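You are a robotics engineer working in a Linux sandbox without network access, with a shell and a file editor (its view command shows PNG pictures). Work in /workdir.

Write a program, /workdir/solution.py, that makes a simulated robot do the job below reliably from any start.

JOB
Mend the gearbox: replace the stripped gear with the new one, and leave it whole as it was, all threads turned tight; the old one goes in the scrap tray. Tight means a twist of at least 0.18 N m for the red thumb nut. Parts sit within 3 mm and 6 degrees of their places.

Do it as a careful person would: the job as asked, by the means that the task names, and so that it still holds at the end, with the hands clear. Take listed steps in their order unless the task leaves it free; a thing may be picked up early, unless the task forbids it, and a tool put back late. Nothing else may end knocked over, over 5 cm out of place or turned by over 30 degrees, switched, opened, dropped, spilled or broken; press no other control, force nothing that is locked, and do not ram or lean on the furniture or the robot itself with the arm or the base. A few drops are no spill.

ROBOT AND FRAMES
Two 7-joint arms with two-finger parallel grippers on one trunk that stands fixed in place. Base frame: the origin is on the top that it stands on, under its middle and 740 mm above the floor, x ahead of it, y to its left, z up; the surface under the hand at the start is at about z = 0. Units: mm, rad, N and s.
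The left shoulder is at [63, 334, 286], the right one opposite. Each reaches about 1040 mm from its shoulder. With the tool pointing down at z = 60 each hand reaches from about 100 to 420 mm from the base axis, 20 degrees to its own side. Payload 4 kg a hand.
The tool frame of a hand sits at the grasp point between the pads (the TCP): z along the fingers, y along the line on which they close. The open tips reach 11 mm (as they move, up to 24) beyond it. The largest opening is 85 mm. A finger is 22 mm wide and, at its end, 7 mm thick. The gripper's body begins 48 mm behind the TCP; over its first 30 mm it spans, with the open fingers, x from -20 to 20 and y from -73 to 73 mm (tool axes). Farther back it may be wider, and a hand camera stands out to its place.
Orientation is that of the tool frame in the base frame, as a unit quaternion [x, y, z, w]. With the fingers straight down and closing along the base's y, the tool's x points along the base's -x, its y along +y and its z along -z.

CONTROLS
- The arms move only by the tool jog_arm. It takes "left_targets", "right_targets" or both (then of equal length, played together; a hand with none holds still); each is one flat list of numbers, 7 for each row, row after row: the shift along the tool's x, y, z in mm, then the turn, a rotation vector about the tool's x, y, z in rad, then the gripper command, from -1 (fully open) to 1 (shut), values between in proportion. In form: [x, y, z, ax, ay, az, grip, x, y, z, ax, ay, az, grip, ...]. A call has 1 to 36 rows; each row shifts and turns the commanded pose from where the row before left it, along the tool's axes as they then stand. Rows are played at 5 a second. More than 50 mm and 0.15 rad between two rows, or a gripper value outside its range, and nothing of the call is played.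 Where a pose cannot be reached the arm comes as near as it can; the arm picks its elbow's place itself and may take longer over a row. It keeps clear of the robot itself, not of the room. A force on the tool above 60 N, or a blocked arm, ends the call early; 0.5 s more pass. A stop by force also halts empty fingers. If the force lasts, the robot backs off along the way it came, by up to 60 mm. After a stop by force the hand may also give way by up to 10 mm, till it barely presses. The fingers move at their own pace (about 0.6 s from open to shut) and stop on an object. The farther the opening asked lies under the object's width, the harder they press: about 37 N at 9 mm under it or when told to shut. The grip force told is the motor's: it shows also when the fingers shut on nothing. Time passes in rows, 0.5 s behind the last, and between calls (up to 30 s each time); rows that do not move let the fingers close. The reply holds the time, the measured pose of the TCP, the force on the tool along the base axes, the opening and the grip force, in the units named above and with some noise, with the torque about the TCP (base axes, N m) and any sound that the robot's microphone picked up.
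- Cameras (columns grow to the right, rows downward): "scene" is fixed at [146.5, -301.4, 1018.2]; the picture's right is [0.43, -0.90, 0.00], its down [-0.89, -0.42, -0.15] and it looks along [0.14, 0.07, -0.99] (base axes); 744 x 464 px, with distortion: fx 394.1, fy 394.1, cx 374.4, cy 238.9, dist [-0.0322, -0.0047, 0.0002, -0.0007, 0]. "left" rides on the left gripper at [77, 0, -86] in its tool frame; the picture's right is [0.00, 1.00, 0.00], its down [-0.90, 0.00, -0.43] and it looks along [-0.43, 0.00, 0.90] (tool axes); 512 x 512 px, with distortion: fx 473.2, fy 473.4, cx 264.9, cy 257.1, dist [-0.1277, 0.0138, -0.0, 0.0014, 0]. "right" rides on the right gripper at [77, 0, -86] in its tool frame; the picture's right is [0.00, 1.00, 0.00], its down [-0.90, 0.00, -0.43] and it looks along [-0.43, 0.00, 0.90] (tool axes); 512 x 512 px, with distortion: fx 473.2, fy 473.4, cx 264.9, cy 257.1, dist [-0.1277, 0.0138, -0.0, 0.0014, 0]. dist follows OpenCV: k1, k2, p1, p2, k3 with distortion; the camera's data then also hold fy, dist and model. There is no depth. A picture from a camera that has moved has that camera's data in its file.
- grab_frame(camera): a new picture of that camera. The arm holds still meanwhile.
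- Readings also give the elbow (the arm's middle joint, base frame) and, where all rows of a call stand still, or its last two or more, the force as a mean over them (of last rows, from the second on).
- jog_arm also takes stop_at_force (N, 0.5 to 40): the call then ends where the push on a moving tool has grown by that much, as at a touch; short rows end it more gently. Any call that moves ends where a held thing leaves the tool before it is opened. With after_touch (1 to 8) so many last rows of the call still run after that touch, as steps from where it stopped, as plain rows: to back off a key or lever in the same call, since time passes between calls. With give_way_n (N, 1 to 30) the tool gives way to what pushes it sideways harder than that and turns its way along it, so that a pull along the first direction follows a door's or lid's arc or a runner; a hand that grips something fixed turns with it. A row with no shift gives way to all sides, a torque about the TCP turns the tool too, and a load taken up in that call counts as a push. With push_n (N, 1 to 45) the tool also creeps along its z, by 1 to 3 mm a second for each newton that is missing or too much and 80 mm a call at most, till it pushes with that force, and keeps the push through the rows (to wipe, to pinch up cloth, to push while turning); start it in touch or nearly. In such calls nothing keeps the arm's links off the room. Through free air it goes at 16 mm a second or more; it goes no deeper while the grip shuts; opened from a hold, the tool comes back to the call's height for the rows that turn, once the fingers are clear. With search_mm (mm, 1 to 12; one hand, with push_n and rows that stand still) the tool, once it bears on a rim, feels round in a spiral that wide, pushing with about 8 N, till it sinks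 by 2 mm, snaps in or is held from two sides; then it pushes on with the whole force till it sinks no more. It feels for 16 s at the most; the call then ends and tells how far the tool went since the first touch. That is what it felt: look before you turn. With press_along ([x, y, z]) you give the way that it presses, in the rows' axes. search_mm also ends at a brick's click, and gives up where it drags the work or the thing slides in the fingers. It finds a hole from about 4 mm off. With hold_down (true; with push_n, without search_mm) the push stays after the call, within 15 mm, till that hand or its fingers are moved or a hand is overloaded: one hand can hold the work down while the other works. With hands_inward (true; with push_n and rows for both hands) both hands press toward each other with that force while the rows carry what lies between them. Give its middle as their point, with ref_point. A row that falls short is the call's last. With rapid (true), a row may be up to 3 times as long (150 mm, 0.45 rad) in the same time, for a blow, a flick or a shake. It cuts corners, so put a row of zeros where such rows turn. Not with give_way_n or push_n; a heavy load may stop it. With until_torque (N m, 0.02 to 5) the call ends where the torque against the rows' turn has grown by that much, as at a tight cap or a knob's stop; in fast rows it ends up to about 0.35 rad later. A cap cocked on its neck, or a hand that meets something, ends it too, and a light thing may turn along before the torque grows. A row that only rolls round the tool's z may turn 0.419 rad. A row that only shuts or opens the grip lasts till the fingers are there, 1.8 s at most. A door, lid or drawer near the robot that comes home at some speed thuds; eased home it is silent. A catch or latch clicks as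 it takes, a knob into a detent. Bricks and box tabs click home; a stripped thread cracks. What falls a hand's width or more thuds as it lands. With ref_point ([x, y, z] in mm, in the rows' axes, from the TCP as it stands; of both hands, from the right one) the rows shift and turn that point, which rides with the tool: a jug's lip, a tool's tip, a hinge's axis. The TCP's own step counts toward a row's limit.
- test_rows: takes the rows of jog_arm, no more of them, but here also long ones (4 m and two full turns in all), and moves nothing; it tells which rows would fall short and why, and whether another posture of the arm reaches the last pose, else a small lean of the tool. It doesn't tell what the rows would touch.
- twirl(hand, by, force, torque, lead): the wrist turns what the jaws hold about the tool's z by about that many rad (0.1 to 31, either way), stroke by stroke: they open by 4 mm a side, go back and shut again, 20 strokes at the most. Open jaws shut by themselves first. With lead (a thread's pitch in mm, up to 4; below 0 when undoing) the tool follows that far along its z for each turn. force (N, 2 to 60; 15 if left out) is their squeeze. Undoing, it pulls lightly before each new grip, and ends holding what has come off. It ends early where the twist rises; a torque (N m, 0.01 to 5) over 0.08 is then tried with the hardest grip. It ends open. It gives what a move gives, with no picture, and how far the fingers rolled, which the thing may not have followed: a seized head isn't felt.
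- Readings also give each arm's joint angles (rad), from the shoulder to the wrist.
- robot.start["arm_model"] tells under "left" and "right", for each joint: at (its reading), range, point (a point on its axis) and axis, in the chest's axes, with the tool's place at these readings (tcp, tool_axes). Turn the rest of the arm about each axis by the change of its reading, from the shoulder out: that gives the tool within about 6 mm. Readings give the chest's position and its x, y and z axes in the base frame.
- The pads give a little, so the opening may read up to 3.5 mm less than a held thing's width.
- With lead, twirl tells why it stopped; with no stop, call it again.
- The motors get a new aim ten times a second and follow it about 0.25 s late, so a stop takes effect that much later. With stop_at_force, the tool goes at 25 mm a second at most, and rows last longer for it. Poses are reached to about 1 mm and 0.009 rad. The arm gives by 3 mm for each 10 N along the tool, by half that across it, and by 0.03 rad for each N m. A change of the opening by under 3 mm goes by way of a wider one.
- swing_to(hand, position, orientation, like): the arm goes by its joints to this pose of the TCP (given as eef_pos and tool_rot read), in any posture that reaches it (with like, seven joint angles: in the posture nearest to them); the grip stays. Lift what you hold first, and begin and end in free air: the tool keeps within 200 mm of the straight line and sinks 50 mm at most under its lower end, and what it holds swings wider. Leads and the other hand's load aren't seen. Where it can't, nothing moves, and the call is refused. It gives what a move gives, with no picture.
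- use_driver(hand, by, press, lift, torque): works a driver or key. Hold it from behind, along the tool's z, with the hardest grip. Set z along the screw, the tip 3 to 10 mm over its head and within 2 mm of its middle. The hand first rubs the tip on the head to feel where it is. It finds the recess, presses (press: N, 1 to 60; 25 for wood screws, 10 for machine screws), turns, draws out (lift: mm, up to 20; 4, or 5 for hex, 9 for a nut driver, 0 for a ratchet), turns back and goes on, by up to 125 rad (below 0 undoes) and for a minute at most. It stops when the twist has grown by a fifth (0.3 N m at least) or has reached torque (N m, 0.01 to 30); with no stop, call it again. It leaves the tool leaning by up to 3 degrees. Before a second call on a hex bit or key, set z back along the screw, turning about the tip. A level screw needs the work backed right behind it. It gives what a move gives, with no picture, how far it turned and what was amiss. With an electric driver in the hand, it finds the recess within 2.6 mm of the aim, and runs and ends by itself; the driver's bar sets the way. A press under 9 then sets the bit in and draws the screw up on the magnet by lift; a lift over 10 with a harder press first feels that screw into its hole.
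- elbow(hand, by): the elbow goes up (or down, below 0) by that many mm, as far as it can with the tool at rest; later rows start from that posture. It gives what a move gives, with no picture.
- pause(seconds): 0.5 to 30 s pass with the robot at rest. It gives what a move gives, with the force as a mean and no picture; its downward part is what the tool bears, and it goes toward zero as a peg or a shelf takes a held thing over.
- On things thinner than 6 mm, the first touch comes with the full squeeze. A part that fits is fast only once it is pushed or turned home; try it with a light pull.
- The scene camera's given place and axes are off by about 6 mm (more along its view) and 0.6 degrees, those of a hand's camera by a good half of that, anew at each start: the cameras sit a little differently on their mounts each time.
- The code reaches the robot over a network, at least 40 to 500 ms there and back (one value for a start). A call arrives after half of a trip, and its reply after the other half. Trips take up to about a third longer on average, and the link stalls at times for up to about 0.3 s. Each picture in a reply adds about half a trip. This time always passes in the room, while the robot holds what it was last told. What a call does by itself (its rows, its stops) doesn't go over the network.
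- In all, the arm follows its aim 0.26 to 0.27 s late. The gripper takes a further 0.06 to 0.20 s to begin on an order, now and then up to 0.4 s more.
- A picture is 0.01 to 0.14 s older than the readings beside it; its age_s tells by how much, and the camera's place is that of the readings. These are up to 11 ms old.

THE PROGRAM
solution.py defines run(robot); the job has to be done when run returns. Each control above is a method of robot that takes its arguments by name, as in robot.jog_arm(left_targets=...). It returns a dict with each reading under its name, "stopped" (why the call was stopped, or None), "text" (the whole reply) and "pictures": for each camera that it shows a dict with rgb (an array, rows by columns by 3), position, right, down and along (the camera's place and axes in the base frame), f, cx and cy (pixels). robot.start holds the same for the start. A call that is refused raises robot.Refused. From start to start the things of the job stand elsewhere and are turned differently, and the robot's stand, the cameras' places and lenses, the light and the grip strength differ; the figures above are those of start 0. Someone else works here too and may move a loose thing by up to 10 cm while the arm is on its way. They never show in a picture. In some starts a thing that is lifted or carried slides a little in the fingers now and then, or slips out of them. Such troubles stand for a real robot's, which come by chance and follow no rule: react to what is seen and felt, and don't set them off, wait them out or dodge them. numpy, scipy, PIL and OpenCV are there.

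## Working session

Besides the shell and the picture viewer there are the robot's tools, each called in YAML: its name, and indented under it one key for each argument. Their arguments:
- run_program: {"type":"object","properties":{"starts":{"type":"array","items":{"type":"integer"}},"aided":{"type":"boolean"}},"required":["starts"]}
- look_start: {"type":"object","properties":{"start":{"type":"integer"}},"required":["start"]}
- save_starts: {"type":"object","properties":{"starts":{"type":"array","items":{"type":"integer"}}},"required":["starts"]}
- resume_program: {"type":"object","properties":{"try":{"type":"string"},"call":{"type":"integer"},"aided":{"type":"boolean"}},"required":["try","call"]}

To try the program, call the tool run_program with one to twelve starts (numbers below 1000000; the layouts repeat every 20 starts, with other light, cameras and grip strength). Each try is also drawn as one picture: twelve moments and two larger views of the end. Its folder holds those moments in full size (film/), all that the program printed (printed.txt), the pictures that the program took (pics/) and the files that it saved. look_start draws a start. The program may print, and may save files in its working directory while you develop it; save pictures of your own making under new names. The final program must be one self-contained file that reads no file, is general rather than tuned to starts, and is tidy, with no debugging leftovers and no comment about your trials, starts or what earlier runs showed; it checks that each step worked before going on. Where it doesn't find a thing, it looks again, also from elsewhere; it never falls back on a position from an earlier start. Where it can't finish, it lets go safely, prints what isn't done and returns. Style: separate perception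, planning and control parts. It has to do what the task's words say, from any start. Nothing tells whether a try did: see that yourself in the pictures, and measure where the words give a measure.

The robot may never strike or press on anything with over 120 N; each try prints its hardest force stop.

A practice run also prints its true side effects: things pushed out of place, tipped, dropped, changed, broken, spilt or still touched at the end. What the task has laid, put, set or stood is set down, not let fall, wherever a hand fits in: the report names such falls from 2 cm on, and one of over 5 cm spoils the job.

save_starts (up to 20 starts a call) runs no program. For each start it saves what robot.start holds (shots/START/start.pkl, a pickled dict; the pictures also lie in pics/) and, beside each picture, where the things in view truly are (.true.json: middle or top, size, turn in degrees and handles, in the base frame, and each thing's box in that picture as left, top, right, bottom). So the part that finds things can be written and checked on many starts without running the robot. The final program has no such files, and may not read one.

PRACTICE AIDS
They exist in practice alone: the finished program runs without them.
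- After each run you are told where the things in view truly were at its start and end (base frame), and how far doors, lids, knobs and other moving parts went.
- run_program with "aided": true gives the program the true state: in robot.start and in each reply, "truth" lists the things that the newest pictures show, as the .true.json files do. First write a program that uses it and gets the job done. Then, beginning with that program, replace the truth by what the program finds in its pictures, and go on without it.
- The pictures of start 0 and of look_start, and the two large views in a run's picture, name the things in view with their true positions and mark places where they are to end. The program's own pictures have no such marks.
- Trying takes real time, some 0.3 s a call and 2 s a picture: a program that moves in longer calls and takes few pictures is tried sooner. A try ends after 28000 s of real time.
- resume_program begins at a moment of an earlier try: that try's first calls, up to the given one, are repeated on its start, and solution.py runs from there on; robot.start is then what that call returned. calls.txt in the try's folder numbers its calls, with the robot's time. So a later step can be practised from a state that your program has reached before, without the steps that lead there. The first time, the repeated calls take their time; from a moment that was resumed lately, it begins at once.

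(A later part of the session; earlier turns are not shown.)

```bash
cd /workdir; ls -la . src dev data data/runs data/drops; wc -l src/*; cat src/00_model.py
```

```text
.:
total 116
drwxr-xr-x  9 agent agent  4096 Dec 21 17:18 .
drwxr-xr-x 22 root  root   4096 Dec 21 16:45 ..
drwxr-xr-x 11 agent agent  4096 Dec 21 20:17 data
drwxr-xr-x  2 agent agent  4096 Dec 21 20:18 dev
drwxr-xr-x  2 agent agent  4096 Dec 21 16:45 pics
drwxr-xr-x 69 agent agent  4096 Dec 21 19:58 runs
drwxr-xr-x 22 agent agent  4096 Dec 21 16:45 shots
-rw-r--r--  1 agent agent 79523 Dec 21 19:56 solution.py
drwxr-xr-x  2 agent agent  4096 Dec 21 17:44 src
drwxr-xr-x  3 agent agent  4096 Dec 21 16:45 start0

data:
total 44
drwxr-xr-x 11 agent agent 4096 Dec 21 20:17 .
drwxr-xr-x  9 agent agent 4096 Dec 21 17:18 ..
drwxr-xr-x  2 agent agent 4096 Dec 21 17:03 008_start17
drwxr-xr-x  2 agent agent 4096 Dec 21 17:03 008_start18
drwxr-xr-x  2 agent agent 4096 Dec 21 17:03 008_start19
drwxr-xr-x  2 agent agent 4096 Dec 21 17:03 008_start2
drwxr-xr-x  2 agent agent 4096 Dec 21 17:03 008_start8
drwxr-xr-x  2 agent agent 4096 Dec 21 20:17 drops
drwxr-xr-x  2 agent agent 4096 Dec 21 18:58 runs
drwxr-xr-x  2 agent agent 4096 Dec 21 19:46 src_v1
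drwxr-xr-x  2 agent agent 4096 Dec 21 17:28 survey

data/drops:
total 230852
drwxr-xr-x  2 agent agent     4096 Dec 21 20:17 .
drwxr-xr-x 11 agent agent     4096 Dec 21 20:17 ..
-rw-r--r--  1 agent agent 14979441 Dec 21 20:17 020_start0.pk
-rw-r--r--  1 agent agent    11278 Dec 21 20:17 020_start0.txt
-rw-r--r--  1 agent agent 13687176 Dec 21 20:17 020_start1.pk
-rw-r--r--  1 agent agent     4378 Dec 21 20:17 020_start1.txt
-rw-r--r--  1 agent agent 11054650 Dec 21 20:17 020_start10.pk
-rw-r--r--  1 agent agent     3758 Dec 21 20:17 020_start10.txt
-rw-r--r--  1 agent agent 31098069 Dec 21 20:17 020_start12.pk
-rw-r--r--  1 agent agent    11633 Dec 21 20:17 020_start12.txt
-rw-r--r--  1 agent agent 30980086 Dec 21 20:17 020_start17.pk
-rw-r--r--  1 agent agent    10647 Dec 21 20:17 020_start17.txt
-rw-r--r--  1 agent agent 19406734 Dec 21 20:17 020_start18.pk
-rw-r--r--  1 agent agent     8583 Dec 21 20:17 020_start18.txt
-rw-r--r--  1 agent agent 32124716 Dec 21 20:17 020_start2.pk
-rw-r--r--  1 agent agent    10104 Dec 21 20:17 020_start2.txt
-rw-r--r--  1 agent agent 32204449 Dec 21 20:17 020_start6.pk
-rw-r--r--  1 agent agent    10263 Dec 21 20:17 020_start6.txt
-rw-r--r--  1 agent agent 19432693 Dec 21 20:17 020_start7.pk
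-rw-r--r--  1 agent agent     8781 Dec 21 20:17 020_start7.txt
-rw-r--r--  1 agent agent 31287410 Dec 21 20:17 020_start9.pk
-rw-r--r--  1 agent agent    11207 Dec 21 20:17 020_start9.txt

data/runs:
total 356208
drwxr-xr-x  2 agent agent     4096 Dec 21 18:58 .
drwxr-xr-x 11 agent agent     4096 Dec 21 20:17 ..
-rw-r--r--  1 agent agent 18304559 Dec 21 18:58 013_start0.pk
-rw-r--r--  1 agent agent    12113 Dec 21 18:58 013_start0.txt
-rw-r--r--  1 agent agent 29935188 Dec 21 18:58 013_start17.pk
-rw-r--r--  1 agent agent    30777 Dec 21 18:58 013_start17.txt
-rw-r--r--  1 agent agent 12848897 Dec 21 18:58 013_start4.pk
-rw-r--r--  1 agent agent     8111 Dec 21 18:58 013_start4.txt
-rw-r--r--  1 agent agent  5227915 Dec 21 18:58 013_start7.pk
-rw-r--r--  1 agent agent     1634 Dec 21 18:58 013_start7.txt
-rw-r--r--  1 agent agent 29035286 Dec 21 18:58 015_start1.pk
-rw-r--r--  1 agent agent    20369 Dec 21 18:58 015_start1.txt
-rw-r--r--  1 agent agent 23947790 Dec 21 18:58 015_start10.pk
-rw-r--r--  1 agent agent    14244 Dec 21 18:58 015_start10.txt
-rw-r--r--  1 agent agent 30007175 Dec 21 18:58 015_start11.pk
-rw-r--r--  1 agent agent    19446 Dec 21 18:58 015_start11.txt
-rw-r--r--  1 agent agent 11734860 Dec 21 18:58 015_start13.pk
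-rw-r--r--  1 agent agent    12520 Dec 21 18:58 015_start13.txt
-rw-r--r--  1 agent agent 22938210 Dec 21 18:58 015_start16.pk
-rw-r--r--  1 agent agent    16219 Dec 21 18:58 015_start16.txt
-rw-r--r--  1 agent agent 31548779 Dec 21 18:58 015_start2.pk
-rw-r--r--  1 agent agent    26867 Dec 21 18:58 015_start2.txt
-rw-r--r--  1 agent agent 20511547 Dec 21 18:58 015_start3.pk
-rw-r--r--  1 agent agent    38042 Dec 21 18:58 015_start3.txt
-rw-r--r--  1 agent agent 19315381 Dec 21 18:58 015_start5.pk
-rw-r--r--  1 agent agent    10564 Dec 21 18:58 015_start5.txt
-rw-r--r--  1 agent agent 31378921 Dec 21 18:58 015_start6.pk
-rw-r--r--  1 agent agent    26343 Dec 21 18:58 015_start6.txt
-rw-r--r--  1 agent agent 25928440 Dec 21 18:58 015_start7.pk
-rw-r--r--  1 agent agent    17715 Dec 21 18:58 015_start7.txt
-rw-r--r--  1 agent agent 20151916 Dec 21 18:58 015_start8.pk
-rw-r--r--  1 agent agent    40282 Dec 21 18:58 015_start8.txt
-rw-r--r--  1 agent agent 31561149 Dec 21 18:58 015_start9.pk
-rw-r--r--  1 agent agent    26022 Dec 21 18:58 015_start9.txt

dev:
total 10024
drwxr-xr-x 2 agent agent    4096 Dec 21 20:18 .
drwxr-xr-x 9 agent agent    4096 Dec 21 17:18 ..
-rw-r--r-- 1 agent agent     164 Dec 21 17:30 S.py
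-rw-r--r-- 1 agent agent 3187187 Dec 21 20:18 a.png
-rw-r--r-- 1 agent agent 2985172 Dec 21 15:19 all0.png
-rw-r--r-- 1 agent agent 3055381 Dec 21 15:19 all1.png
-rw-r--r-- 1 agent agent  859204 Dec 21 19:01 b.png
-rw-r--r-- 1 agent agent     127 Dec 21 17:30 build.py
-rw-r--r-- 1 agent agent    4010 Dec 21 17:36 cal.pkl
-rw-r--r-- 1 agent agent     992 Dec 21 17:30 colours.py
-rw-r--r-- 1 agent agent    1077 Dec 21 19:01 db.py
-rw-r--r-- 1 agent agent    3340 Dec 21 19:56 drop_exp.py
-rw-r--r-- 1 agent agent    2227 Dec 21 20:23 e1.py
-rw-r--r-- 1 agent agent     900 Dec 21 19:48 e1d.py
-rw-r--r-- 1 agent agent     904 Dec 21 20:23 e1s.py
-rw-r--r-- 1 agent agent     392 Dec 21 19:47 e2.py
-rw-r--r-- 1 agent agent    2168 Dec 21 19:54 e3.py
-rw-r--r-- 1 agent agent    2438 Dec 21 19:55 e4.py
-rw-r--r-- 1 agent agent    1770 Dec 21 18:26 f1.txt
-rw-r--r-- 1 agent agent    1797 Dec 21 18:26 f2.txt
-rw-r--r-- 1 agent agent    5523 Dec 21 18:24 fake.py
-rw-r--r-- 1 agent agent    3658 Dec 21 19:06 ins_exp.py
-rwxr-xr-x 1 agent agent     191 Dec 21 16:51 keep.sh
-rw-r--r-- 1 agent agent    2506 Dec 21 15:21 lib0.py
-rw-r--r-- 1 agent agent    3600 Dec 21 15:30 lib1.py
-rw-r--r-- 1 agent agent    1405 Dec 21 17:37 load.py
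-rw-r--r-- 1 agent agent    3245 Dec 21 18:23 logging_wrap.py
-rwxr-xr-x 1 agent agent     161 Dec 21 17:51 mk.sh
-rw-r--r-- 1 agent agent    4180 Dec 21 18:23 oracle.py
-rw-r--r-- 1 agent agent    1240 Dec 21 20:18 pk.py
-rw-r--r-- 1 agent agent     500 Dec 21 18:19 room_exp.py
-rw-r--r-- 1 agent agent     502 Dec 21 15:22 sheet.py
-rw-r--r-- 1 agent agent     901 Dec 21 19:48 show.py
-rw-r--r-- 1 agent agent    3275 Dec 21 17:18 survey_exp.py
-rw-r--r-- 1 agent agent     633 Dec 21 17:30 t1.py
-rw-r--r-- 1 agent agent    1193 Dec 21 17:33 t2.py
-rw-r--r-- 1 agent agent     899 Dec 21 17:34 t3.py
-rw-r--r-- 1 agent agent     632 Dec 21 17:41 t4.py
-rw-r--r-- 1 agent agent     701 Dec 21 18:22 t5.py
-rw-r--r-- 1 agent agent     209 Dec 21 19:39 v1.py
-rw-r--r-- 1 agent agent     300 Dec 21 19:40 v2.py
-rw-r--r-- 1 agent agent     439 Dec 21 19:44 v3.py
-rw-r--r-- 1 agent agent    1172 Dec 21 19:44 v4.py
-rw-r--r-- 1 agent agent     497 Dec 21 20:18 v5.py

src:
total 92
drwxr-xr-x 2 agent agent  4096 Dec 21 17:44 .
drwxr-xr-x 9 agent agent  4096 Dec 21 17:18 ..
-rw-r--r-- 1 agent agent 10620 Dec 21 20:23 00_model.py
-rw-r--r-- 1 agent agent  7206 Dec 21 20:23 10_views.py
-rw-r--r-- 1 agent agent  9097 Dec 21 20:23 11_fit.py
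-rw-r--r-- 1 agent agent  6917 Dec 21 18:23 12_survey.py
-rw-r--r-- 1 agent agent 14320 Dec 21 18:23 20_planning.py
-rw-r--r-- 1 agent agent  7545 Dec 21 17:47 30_control.py
-rw-r--r-- 1 agent agent 19344 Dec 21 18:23 40_job.py
  258 src/00_model.py
  141 src/10_views.py
  168 src/11_fit.py
  133 src/12_survey.py
  269 src/20_planning.py
  153 src/30_control.py
  388 src/40_job.py
 1510 total
"""Mends the gearbox: takes it apart, scraps the stripped gear, and builds it up with the new one.

The file has five parts: models of the things, perception, planning, control, and the job itself.
Units are mm, rad and N. A *stance* is a pose of a hand as (x, y, z, heading, lean): the heading is
the direction of the tool's x (the camera's side), the lean a turn about the line the fingers close on.
A part's pose is a 4 x 4 matrix whose origin is the middle of its underside and whose z is its axis.
"""
from dataclasses import dataclass, replace
from functools import cached_property
from itertools import combinations, islice, permutations

import cv2
import numpy as np
from scipy.ndimage import distance_transform_edt, map_coordinates
from scipy.optimize import least_squares
from scipy.spatial.transform import Rotation

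TURN = 2 * np.pi
UP = np.array([0.0, 0.0, 1.0])


class Stuck(Exception):
    """The job cannot go on."""


# ======================================================================================================
# Geometry and models
# ======================================================================================================

def wrap(angle, period=TURN):
    return (angle + period / 2) % period - period / 2


def direction(angle):
    return np.stack([np.cos(angle), np.sin(angle)], axis=-1)


def bearing(vector):
    return np.arctan2(vector[1], vector[0])


def rigid(position=(0, 0, 0), rotvec=(0, 0, 0)):
    pose = np.eye(4)
    pose[:3, :3] = Rotation.from_rotvec(rotvec).as_matrix()
    pose[:3, 3] = position
    return pose


def upright(x, y, z=0.0, yaw=0.0):
    return rigid((x, y, z), (0, 0, yaw))


def yaw_of(pose):
    return bearing(pose[:2, 0])


def tilt_of(pose):
    return np.arccos(np.clip(pose[2, 2], -1, 1))


def carried(pose, points):
    """The points, given in the pose's own axes, in the axes that the pose is given in."""
    return np.asarray(points, float) @ pose[:3, :3].T + pose[:3, 3]


def tool_frame(stance):
    x, y, z, heading, lean = stance
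    c, s, cl, sl = np.cos(heading), np.sin(heading), np.cos(lean), np.sin(lean)
    return np.array([[c * cl, s, c * sl, x], [s * cl, -c, s * sl, y], [sl, 0, -cl, z], [0, 0, 0, 1]])


def stance_with(point_in_tool, point, heading, lean):
    """The stance that brings a point that rides with the tool to a point of the room."""
    offset = carried(tool_frame((0, 0, 0, heading, lean)), point_in_tool)
    return np.array([*(np.asarray(point) - offset), heading, lean])


def at_height(stance, z):
    return np.array([*stance[:2], z, *stance[3:]])


def raised(stance, by):
    return at_height(stance, stance[2] + by)


def between(start, end, shift, turn):
    """Stances on the straight way to end, start left out, at most shift and turn apart."""
    way = np.asarray(end) - start
    count = int(np.ceil(max(np.linalg.norm(way[:3]) / shift, np.linalg.norm(way[3:]) / turn, 1e-6)))
    return [start + way * (i + 1) / count for i in range(count)]


OPEN = 85.0
HAND_CAMERA = np.array([77.0, 0.0, -86.0])


def finger_reach(opening):
    """How far the fingertips reach beyond the TCP; they swing on links of 56.7 mm."""
    return np.sqrt(56.7 ** 2 - (opening / 2 - 5.5) ** 2) - 32


def finger_bodies(opening, margin):
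    """The two fingers as the corners of convex bodies in the tool frame."""
    tip = finger_reach(opening) + margin
    sections = [(0, 7), (8, 8), (20, 15), (45, 22), (60, 34)]
    return [np.array([(x * (11 + margin), side * (opening / 2 + y), tip - back)
                      for back, thick in sections for x in (-1, 1) for y in (-margin, thick + margin)])
            for side in (-1, 1)]


def hand_spheres(opening):
    """The hand and wrist as spheres (x, y, z, radius) in the tool frame."""
    tip, inner = finger_reach(opening), opening / 2
    spheres = [(0, y, -66, 18) for y in (-20, 0, 20)] + [(0, 0, z, 44) for z in range(-120, -330, -40)]
    spheres += [(-42, 0, -103, 22), (82, 0, -99, 21), (55, 0, -115, 12), (62, -28, -150, 20), (62, 28, -150, 20)]
    for side in (-1, 1):
        for back in range(2, 43, 5):
            for across in (2, 5 if back < 8 else 12):
                spheres += [(x, side * (inner + across), tip - back, 2) for x in (-9, -3, 3, 9)]
        for x in (-7, 7):
            spheres += [(x, side * (inner + 20), tip - 50, 10), (x, side * (inner / 2 + 39), tip - 70, 12),
                        (x, side * 57, -72, 15)]
    return np.array(spheres, float)


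@dataclass
class Solid:
    """An upright prism whose plan is a rectangle (half its sides given) grown by a radius."""
    pose: np.ndarray
    top: float
    radius: float = 0.0
    half: tuple = (0.0, 0.0)
    bottom: float = 0.0
    colour: str = None

    def corners(self):
        ways = direction((np.arange(16) + 0.5) * TURN / 16)
        plan = self.radius * ways + np.sign(ways) * self.half
        return carried(self.pose, [(*point, z) for point in plan for z in (self.bottom, self.top)])

    def flat_distance(self, points):
        local = np.abs((points[..., :2] - self.pose[:2, 3]) @ self.pose[:2, :2]) - self.half
        return np.linalg.norm(np.maximum(local, 0), axis=-1) + np.minimum(local.max(axis=-1), 0) - self.radius

    def distance(self, points):
        z = points[..., 2] - self.pose[2, 3]
        beside, over = self.flat_distance(points), np.maximum(z - self.top, self.bottom - z)
        return np.hypot(np.maximum(beside, 0), np.maximum(over, 0)) + np.minimum(np.maximum(beside, over), 0)


@dataclass(frozen=True)
class Kind:
    name: str
    colour: str
    tiers: tuple            # stacked cylinders (radius, bottom, top)
    grip_width: float
    grip_height: float      # of the fingertips over the underside
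    teeth: int = 0          # of the wheel
    pinion: bool = False    # a pinion stands on the wheel, and the fingers take that

    @property
    def radius(self):
        return max(self.tiers)[0]

    @property
    def height(self):
        return self.tiers[-1][2]

    @property
    def reach(self):
        """From its middle to its farthest edge."""
        return np.hypot(self.radius, self.height / 2)

    @property
    def reversible(self):
        return len(self.tiers) == 1

    def middle(self, pose):
        return carried(pose, (0, 0, self.height / 2))

    def rims(self, count):
        """Points on the upper and lower rim of each tier, in the part's own frame."""
        ways = direction(np.arange(count) * TURN / count)
        return np.array([(*radius * way, z) for radius, *ends in self.tiers for z in ends for way in ways])

    def solids(self, pose):
        if tilt_of(pose) > STANDING:
            top = carried(pose, self.rims(12))[:, 2].max()
            return [Solid(upright(*self.middle(pose)[:2]), top, self.reach, colour=self.colour)]
        solids = [Solid(pose, top, radius, bottom=bottom, colour=self.colour) for radius, bottom, top in self.tiers]
        if self is COVER:
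            solids.append(Solid(pose @ upright(-KNOB, 0), PLATE[2], half=(PLATE[0] / 2, PLATE[1] / 2)))
        return solids

    def spheres(self):
        """The part's outside as small spheres (x, y, z, radius) in its own frame."""
        ways = direction(np.arange(10) * TURN / 10)
        spheres = [(*(radius - 2) * way, z, 2) for radius, bottom, top in self.tiers
                   for z in (bottom + 2, top - 2) for way in ways]
        if self is COVER:
            spheres += [(x - KNOB, y, 2.5, 2.5) for x in np.linspace(-1, 1, 15) * PLATE[0] / 2
                        for y in np.linspace(-1, 1, 7) * PLATE[1] / 2]
        return np.array(spheres + [(0, 0, 2, 2)])


NUT = Kind("thumb nut", "red", ((8, 0, 4), (13, 4, 18)), 25.5, 5.0)
COVER = Kind("cover", "black", ((8, 5, 11), (11, 11, 29)), 22.0, 12.0)
LONG_SLEEVE = Kind("long sleeve", "pale", ((7.5, 0, 25.5),), 15.0, 10.0)
SHORT_SLEEVE = Kind("short sleeve", "brass", ((7.5, 0, 14.5),), 15.0, 3.0)
ORANGE_GEAR = Kind("orange gear", "orange", ((28, 0, 8.2), (13, 8.2, 24), (8, 24, 42)), 16.0, 26.0, 26)
GREEN_GEAR = Kind("green gear", "green", ((26, 0, 8.2), (14, 8.2, 20)), 27.5, 11.5, 24, True)
NEW_GEAR = Kind("new gear", "pale", ((28, 0, 8.2), (14, 8.2, 20)), 27.5, 11.5, 26, True)
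OLD_GEAR = Kind("stripped gear", "brass", ((28, 0, 8.2), (14, 8.2, 20)), 27.5, 11.5, 26, True)
STANDING = 0.3          # a part that is tilted by less than this is taken as one that stands
PINION_TEETH = 12
PLATE, KNOB = (212.0, 92.0, 5.0), -12.3     # the cover's sheet, and how far from its middle the knob stands
TRAY = (130.0, 110.0, 35.0)
TRAY_FLOOR = 4.0

# The gearbox's frame lies on the table under the cover's middle; its x points to the single stud.
STUDS = np.array([(-92.0, -32.0), (-92.0, 32.0), (92.0, 0.0)])
STUD_TOP, NUT_SEAT, PITCH = 79.0, 72.0, 1.0
NUT_TOPS = np.column_stack([STUDS, np.full(3, NUT_SEAT + NUT.height)])
MOTOR, SHAFTS, SHAFT_TOP = -69.0, (-30.6, 5.8, 44.3), 72.0
SEATS = {COVER: (KNOB, 0, 67), LONG_SLEEVE: (SHAFTS[0], 0, 41), SHORT_SLEEVE: (SHAFTS[1], 0, 52),
         ORANGE_GEAR: (SHAFTS[2], 0, 43), GREEN_GEAR: (SHAFTS[1], 0, 32),
         OLD_GEAR: (SHAFTS[0], 0, 21), NEW_GEAR: (SHAFTS[0], 0, 21)}


def housing_solids(box):
    """What stays of the gearbox when all its loose parts are off."""
    solids = [Solid(box, 20, half=(105, 50)), Solid(box @ upright(MOTOR, 0), 32, 14, bottom=20, colour="brass")]
    steel = [Solid(box @ upright(-40, 61), 23, half=(38, 12)), Solid(box @ upright(-108, 0), 14, half=(5, 56))]
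    steel += [Solid(box @ upright(x, y), 10, half=(14, 17)) for x in (-92, 88) for y in (-65, 65)]
    steel += [Solid(box @ upright(x, 0), SHAFT_TOP, 4, bottom=20) for x in SHAFTS]
    for stud in STUDS:
        steel += [Solid(box @ upright(*stud), 67, 7.5, bottom=20), Solid(box @ upright(*stud), STUD_TOP, 3, bottom=67)]
    return solids + [replace(solid, colour="pale") for solid in steel]


def tray_solids(tray):
    long, wide = TRAY[0] / 2, TRAY[1] / 2
    walls = [Solid(tray @ upright(side * x, side * y), TRAY[2], 4, half, colour="brass") for side in (-1, 1)
             for x, y, half in ((long - 4, 0, (0, wide - 4)), (0, wide - 4, (long - 4, 0)))]
    return walls + [Solid(tray, TRAY_FLOOR, half=(long, wide), colour="brass")]


@dataclass(eq=False)
class Part:
    kind: Kind
    seat: np.ndarray            # its place in the gearbox, as a pose in the room
    pose: np.ndarray = None     # where it was last known to be
    place: str = "seat"         # or "table", "tray", "hand", "astray" (fallen or perched), "lost"
    turned: float = 0.0         # how far a nut has been undone

    @property
    def name(self):
        return self.kind.name
```

```bash
cd /workdir; cat src/10_views.py src/11_fit.py
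```

```text
# ======================================================================================================
# Perception
# ======================================================================================================

class Camera:
    """What is learnt about a camera: how it really sits on its mount, and its colour cast."""

    TABLE_TINT = np.array([-0.20, 0.0, 0.17])

    def __init__(self):
        self.mount = np.eye(4)
        self.calibrated = False
        self.casts = []

    def balanced(self, rgb):
        """The picture as floats, with the cast taken out that the blue table shows."""
        coarse = np.log(cv2.blur(rgb, (5, 5))[::4, ::4] + 1.0)
        tint = coarse - coarse[..., 1:2]
        table = (np.abs(tint - self.TABLE_TINT).max(axis=2) < 0.12) & (coarse[..., 1] > np.log(40))
        if table.mean() > 0.2:
            self.casts.append(np.median(tint[table], axis=0) - self.TABLE_TINT)
        cast = np.median(self.casts, axis=0) if self.casts else np.zeros(3)
        return (rgb * np.exp(-cast)).astype(np.float32)


class View:
    """A picture with the place that it was taken from."""

    def __init__(self, picture, camera, tool=None, opening=None):
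        self.camera, self.tool, self.opening = camera, tool, opening
        self.image = camera.balanced(picture["rgb"])
        axes = np.column_stack([picture["right"], picture["down"], picture["along"]])
        self.given = rigid(picture["position"], Rotation.from_matrix(axes).as_rotvec())
        self.matrix = np.array([[picture["f"], 0, picture["cx"]], [0, picture["fy"], picture["cy"]], [0, 0, 1]])
        self.distortion = np.array(picture["dist"], float)
        self.size = np.array(self.image.shape[1::-1])
        self._masks = {}

    @property
    def pose(self):
        return self.given @ self.camera.mount

    @property
    def eye(self):
        return self.pose[:3, 3]

    @cached_property
    def slopes(self):
        """How the logarithm of each colour changes from column to column, and from row to row."""
        levels = np.log(cv2.GaussianBlur(self.image, (0, 0), 0.8) + 20)
        free = ~self.mask("fingers")[..., None]
        return cv2.Sobel(levels, -1, 1, 0, scale=1 / 8) * free, cv2.Sobel(levels, -1, 0, 1, scale=1 / 8) * free

    def project(self, points, pose=None):
        """The pixels of points; those well out of view come out far outside the picture."""
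        pose = self.pose if pose is None else pose
        local = (np.asarray(points, float) - pose[:3, 3]) @ pose[:3, :3]
        depth = np.maximum(local[..., 2], 1.0)
        x, y = local[..., 0] / depth, local[..., 1] / depth
        k1, k2, p1, p2, k3 = self.distortion
        r2 = x * x + y * y
        near = np.minimum(r2, 1.6)
        radial = 1 + near * (k1 + near * (k2 + near * k3))
        pixels = np.stack([x * radial + 2 * p1 * x * y + p2 * (r2 + 2 * x * x),
                           y * radial + 2 * p2 * x * y + p1 * (r2 + 2 * y * y)], axis=-1)
        pixels = pixels * self.matrix.diagonal()[:2] + self.matrix[:2, 2]
        return np.where(((local[..., 2] > 1) & (r2 < 4))[..., None], pixels, -1e4)

    def on_plane(self, pixels, z):
        """The points at height z that the pixels show."""
        flat = cv2.undistortPoints(np.reshape(pixels, (-1, 1, 2)).astype(float), self.matrix, self.distortion)[:, 0]
        rays = np.column_stack([flat, np.ones(len(flat))]) @ self.pose[:3, :3].T
        return self.eye + rays * ((z - self.eye[2]) / np.minimum(rays[:, 2], -1e-3))[:, None]

    def scale_at(self, point):
        """Pixels to the mm."""
        return self.matrix[0, 0] / max((np.asarray(point) - self.eye) @ self.pose[:3, 2], 1.0)

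    def inside(self, pixels, border=0):
        return np.all((pixels >= border) & (pixels <= self.size - 1 - border), axis=-1)

    def at(self, mask, points):
        """A mask's values at points of the room; False out of view."""
        pixels = self.project(points)
        inside = self.inside(pixels)
        columns, rows = np.moveaxis(np.where(inside[..., None], pixels, 0).round().astype(int), -1, 0)
        return inside & mask[rows, columns].astype(bool)

    def drawn(self, *bodies):
        """The mask of convex bodies, each given by points."""
        mask = np.zeros(self.image.shape[:2], np.uint8)
        for points in bodies:
            pixels = self.project(points)
            pixels = pixels[pixels[:, 0] > -1e4]
            if len(pixels) > 2:
                cv2.fillConvexPoly(mask, cv2.convexHull((pixels * 16).round().astype(np.int32)), 1, shift=4)
        return mask.astype(bool)

    def mask(self, name):
        """The pixels of a colour that the fingers don't cover; or those that they do."""
        if name not in self._masks:
            if name != "fingers":
                self._masks[name] = colour_mask(self.image, name) & ~self.mask("fingers")
            else:
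                bodies = [] if self.tool is None else finger_bodies(self.opening, 0.3 if self.camera.calibrated else 4)
                self._masks[name] = self.drawn(*(carried(self.tool, body) for body in bodies))
        return self._masks[name]

    def blobs(self, colour, least=12, besides=()):
        """The patches of a colour that the solids don't account for, each as the pixels of its outline."""
        known = self.drawn(*(solid.corners() for solid in besides)).astype(np.uint8)
        square = np.ones((3, 3), np.uint8)
        mask = (self.mask(colour) & (cv2.dilate(known, square, iterations=2) == 0)).astype(np.uint8)
        mask = cv2.morphologyEx(cv2.morphologyEx(mask, cv2.MORPH_CLOSE, square), cv2.MORPH_OPEN, square)
        outlines, _ = cv2.findContours(mask, cv2.RETR_EXTERNAL, cv2.CHAIN_APPROX_NONE)
        return [outline[:, 0].astype(np.float32) for outline in outlines if cv2.contourArea(outline) >= least]


def colour_mask(image, colour):
    smooth = cv2.GaussianBlur(image, (0, 0), 1.5 if colour == "table" else 0.8)
    red, green, blue = np.moveaxis(np.log(smooth + 4), 2, 0)
    redness, yellowness, level = red - green, green - blue, smooth.max(axis=2)
    warmth = redness + yellowness
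    if colour == "table":
        return (warmth < -0.16) & (warmth > -0.62) & (np.abs(yellowness - redness - 0.03) < 0.12) & (level > 38)
    if colour == "red":
        return (redness > 0.3 + np.maximum(2 * yellowness, -0.1)) & (level > 22)
    if colour == "orange":
        return (redness > 0.4 + 0.15 * np.maximum(yellowness, 0)) & (yellowness > 0.3 * redness - 0.1) & (level > 30)
    if colour == "yellow":
        return (redness > 0.1) & (redness < 0.55) & (yellowness > 0.55) & (level > 40)
    if colour == "brass":
        return (redness > -0.1) & (redness < 0.4 + 0.15 * yellowness) & (yellowness > 0.2 + 0.4 * redness) & (level > 14)
    if colour == "green":
        return (yellowness - redness > 0.4) & (redness < -0.15) & (level > 14)
    if colour == "pale":
        return (warmth > -0.14) & (warmth < 0.36) & (np.abs(yellowness - redness) < 0.15) & (level > 0.8 * np.median(level) + 25 * (warmth > 0.12))
    if colour == "black":
        return (level < 0.5 * np.median(level)) & (np.abs(warmth) < 0.6) & (np.abs(yellowness - redness) < 0.3)
    raise ValueError(colour)


class Outline:
    """Edges of a part in its own frame, as short arcs: points and outward normals, each arcs x 5 x 3.
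    Arcs with the same ring number belong to one edge, which blur may show a little wider or narrower."""

    ALONG = np.linspace(0.1, 0.9, 5)

    def __init__(self, points, normals, rings):
        self.points, self.normals, self.rings = points, normals, rings

    @classmethod
    def circle(cls, radius, z, arcs=12, middle=(0, 0)):
        angles = (np.arange(arcs)[:, None] + cls.ALONG) * TURN / arcs
        normals = np.dstack([direction(angles), np.zeros_like(angles)])
        return cls(radius * normals + [*middle, z], normals, np.zeros(arcs, int))

    @classmethod
    def lines(cls, starts, ends, z):
        """Straight arcs between points given as complex numbers; the part lies on their left."""
        points = starts[:, None] + (ends - starts)[:, None] * cls.ALONG
        normals = (-1j * (ends - starts) / np.abs(ends - starts))[:, None] + 0 * points
        return cls(np.dstack([points.real, points.imag, np.full(points.shape, z)]),
                   np.dstack([normals.real, normals.imag, np.zeros(points.shape)]), np.zeros(len(starts), int))

    @classmethod
    def flanks(cls, teeth, phase, root, tip, z):
        """The flanks of teeth; root and tip are radius + 1j * half the tooth's width there."""
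        turns = np.exp(1j * TURN * (np.arange(teeth) + phase) / teeth)
        return cls.lines(np.outer([np.conj(root), tip], turns).ravel(), np.outer([np.conj(tip), root], turns).ravel(), z)

    def __add__(self, other):
        return Outline(np.vstack([self.points, other.points]), np.vstack([self.normals, other.normals]),
                       np.append(self.rings, other.rings + self.rings.max(initial=-1) + 1))

    def __getitem__(self, chosen):
        return Outline(self.points[chosen], self.normals[chosen], self.rings[chosen])

    def __len__(self):
        return len(self.rings)

    def shown(self, view, pose, solids=()):
        """The arcs that are in the picture and not behind the fingers or the solids."""
        points = carried(pose, self.points)
        seen = (view.inside(view.project(points), 4) & ~view.at(view.mask("fingers"), points)).all(axis=1)
        rays = view.eye - points[:, 2]
        rays = points[:, 2] + np.geomspace(2, 70, 16)[:, None, None] * rays / np.linalg.norm(rays, axis=1, keepdims=True)
        for solid in solids:
            seen &= solid.distance(rays).min(axis=0) > 0
        return self[seen]

    def pixels(self, view, pose):
        """Where the points show, their normals in the picture, and the pixels to the mm along those."""
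        points, normals = carried(pose, self.points), self.normals @ pose[:3, :3].T
        pixels = view.project(points)
        along = view.project(points + 0.1 * np.cross(pose[:3, 2], normals)) - pixels
        across = np.stack([-along[..., 1], along[..., 0]], axis=-1)
        across /= np.linalg.norm(across, axis=-1, keepdims=True) + 1e-9
        scale = 10 * np.sum((view.project(points + 0.1 * normals) - pixels) * across, axis=-1)
        return pixels, across * np.sign(scale)[..., None], np.abs(scale)


def outlines_of(kind):
    """The edges that tell where a part stands, and those that only tell how it is turned."""
    circle, (radius, _, top) = Outline.circle, kind.tiers[-1]
    if kind is NUT:
        return circle(3.2, top) + circle(4.75, top), None
    if kind is COVER:
        corners = np.array([-1 - 1j, 1 - 1j, 1 + 1j, -1 + 1j, -1 - 1j])
        corners = corners.real * PLATE[0] / 2 - KNOB + 1j * corners.imag * PLATE[1] / 2
        sides = [np.linspace(start, end, int(abs(end - start) / 12))[1:-1] for start, end in zip(corners, corners[1:])]
        sheet = [Outline.lines(side[:-1], side[1:], PLATE[2]) for side in sides]
        return circle(10.6, top - 0.9, 16) + circle(10.6, 11.5, 16) + circle(8, 5.4), sum(sheet[1:], sheet[0])
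    if not kind.teeth:
        return circle(7.3, top) + circle(5.1, top) + circle(7.4, 0), None
    wheel = Outline.flanks(kind.teeth, 0.5, kind.radius - 4 + 2.15j, kind.radius - 0.4 + 0.9j, kind.tiers[0][2])
    if not kind.pinion:
        return wheel + circle(6.2, top), None
    return wheel + circle(4.3, top), Outline.flanks(PINION_TEETH, 0, 9.8 + 1.25j, 12.5 + 0.3j, top)


def edge_contrast(view, pixels, normals):
    """How strongly the colour steps across each arc, for any number of sets of arcs."""
    flat = pixels.reshape(-1, pixels.shape[-3] * 5, 2).astype(np.float32)
    slopes = [cv2.remap(slope, flat[..., 0], flat[..., 1], cv2.INTER_LINEAR).reshape(*pixels.shape[:-1], 3)
              for slope in view.slopes]
    return np.linalg.norm((slopes[0] * normals[..., :1] + slopes[1] * normals[..., 1:]).mean(axis=-2), axis=-1)


def search_outline(view, outline, pose, reach, turns=(0,), strong=0.15):
    """The pose, shifted by up to reach and turned by one of the turns, at which the outline lies best on edges."""
    step = max(0.5, 1 / view.scale_at(pose[:3, 3]))
    span = step * np.arange(-(reach // step), reach // step + 1)
    shifts = np.stack(np.meshgrid(span, span), axis=-1).reshape(-1, 2)
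    shifts = shifts[np.linalg.norm(shifts, axis=1) <= reach] @ pose[:3, :2].T
    best, most = pose, -1
    for turn in turns:
        turned = pose @ upright(0, 0, 0, turn)
        points, normals = carried(turned, outline.points), outline.pixels(view, turned)[1]
        for some in np.array_split(shifts, len(shifts) // 1000 + 1):
            scores = np.tanh(edge_contrast(view, view.project(points + some[:, None, None]), normals) / strong).sum(axis=1)
            if scores.max() > most:
                best, most = rigid(some[np.argmax(scores)]) @ turned, scores.max()
    return best


def fit_outline(view, outline, pose, faint=0.02):
    """Shifts and turns the pose a little, so that the outline lies on the view's edges.
    Gives that pose and, for each arc, whether it then does."""
    spreads, widenings = np.array([2, 2, 0.05]), np.full(outline.rings.max() + 1, 0.2)
    values = np.zeros(3 + len(widenings))

    def pose_at(values):
        return pose @ upright(values[0], values[1], 0, values[2])

    for window in (3.0, 2.0, 1.5):
        pixels, normals, scale = outline.pixels(view, pose_at(values))
        scale = scale.mean(axis=1)
        offsets = np.linspace(-window, window, 25)[:, None] + values[3:][outline.rings] * scale
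        contrast = edge_contrast(view, pixels + offsets[..., None, None] * normals, normals)
        peaks = (contrast[1:-1] > contrast[:-2]) & (contrast[1:-1] >= contrast[2:]) & (contrast[1:-1] > faint)
        appeal = peaks * contrast[1:-1] * np.hanning(31)[4:-4, None]
        seen, found = offsets[np.argmax(appeal, axis=0) + 1, np.arange(len(outline))], peaks.any(axis=0)

        def errors(values):
            moved = view.project(carried(pose_at(values), outline.points)) - pixels
            misses = np.sum(moved * normals, axis=-1).mean(axis=1) + values[3:][outline.rings] * scale - seen
            return np.concatenate([misses * found, 0.3 * values[:3] / spreads, 0.8 * values[3:] / widenings])

        fit = least_squares(errors, values, loss="cauchy", f_scale=0.6, max_nfev=15, x_scale=[*spreads, *widenings])
        values = fit.x
    return pose_at(values), found & (np.abs(fit.fun[:len(outline)]) < 0.8)


def measure(view, kind, pose, reach, solids=(), swing=0.15):
    """The pose of a standing part that is within reach of the given pose, or None if the view shows none.
    The solids may hide some of it. A gear may be turned any way, a cover by up to swing."""
    body, detail = outlines_of(kind)

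    def shown(outline, pose):
        return outline.shown(view, pose, [*solids, *kind.solids(pose)[:len(kind.tiers)]])

    arcs = shown(body, pose)
    if len(arcs) < 6:
        return None
    pose = search_outline(view, arcs, pose, reach, np.arange(-4, 5) * TURN / 9 / kind.teeth if kind.teeth else (0,))
    arcs = shown(body, pose)
    if len(arcs) < 6:
        return None
    fitted, on_edge = fit_outline(view, arcs, pose)
    pose = fitted if kind.teeth else pose @ upright(*(np.linalg.inv(pose) @ fitted)[:2, 3])
    face = shown(Outline.circle(0.75 * kind.radius + 0.6, max(kind.tiers)[2], 24), pose)
    coloured = view.at(view.mask(kind.colour), carried(pose, face.points)).mean() if len(face) else 0
    STATS[:] = [on_edge.mean(), coloured, 1]
    if kind.pinion:
        count = kind.teeth // np.gcd(kind.teeth, PINION_TEETH)
        pose = search_outline(view, detail, pose, 0, (np.arange(count) - count // 2) * TURN / kind.teeth)
    if kind is COVER:
        turned = search_outline(view, detail, pose, 0, np.arange(-swing, swing, 0.008), strong=0.04)
        turned = search_outline(view, detail, turned, 1.5, np.arange(-0.04, 0.041, 0.004), strong=0.04)
        arcs = shown(detail, turned)
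        if len(arcs) < 6:
            return None
        turned, on_edge = fit_outline(view, arcs, turned, faint=0.006)
        STATS[2] = on_edge.mean()
        pose = pose @ upright(0, 0, 0, yaw_of(turned) - yaw_of(pose))
    return pose
STATS=[0,0,0]
```

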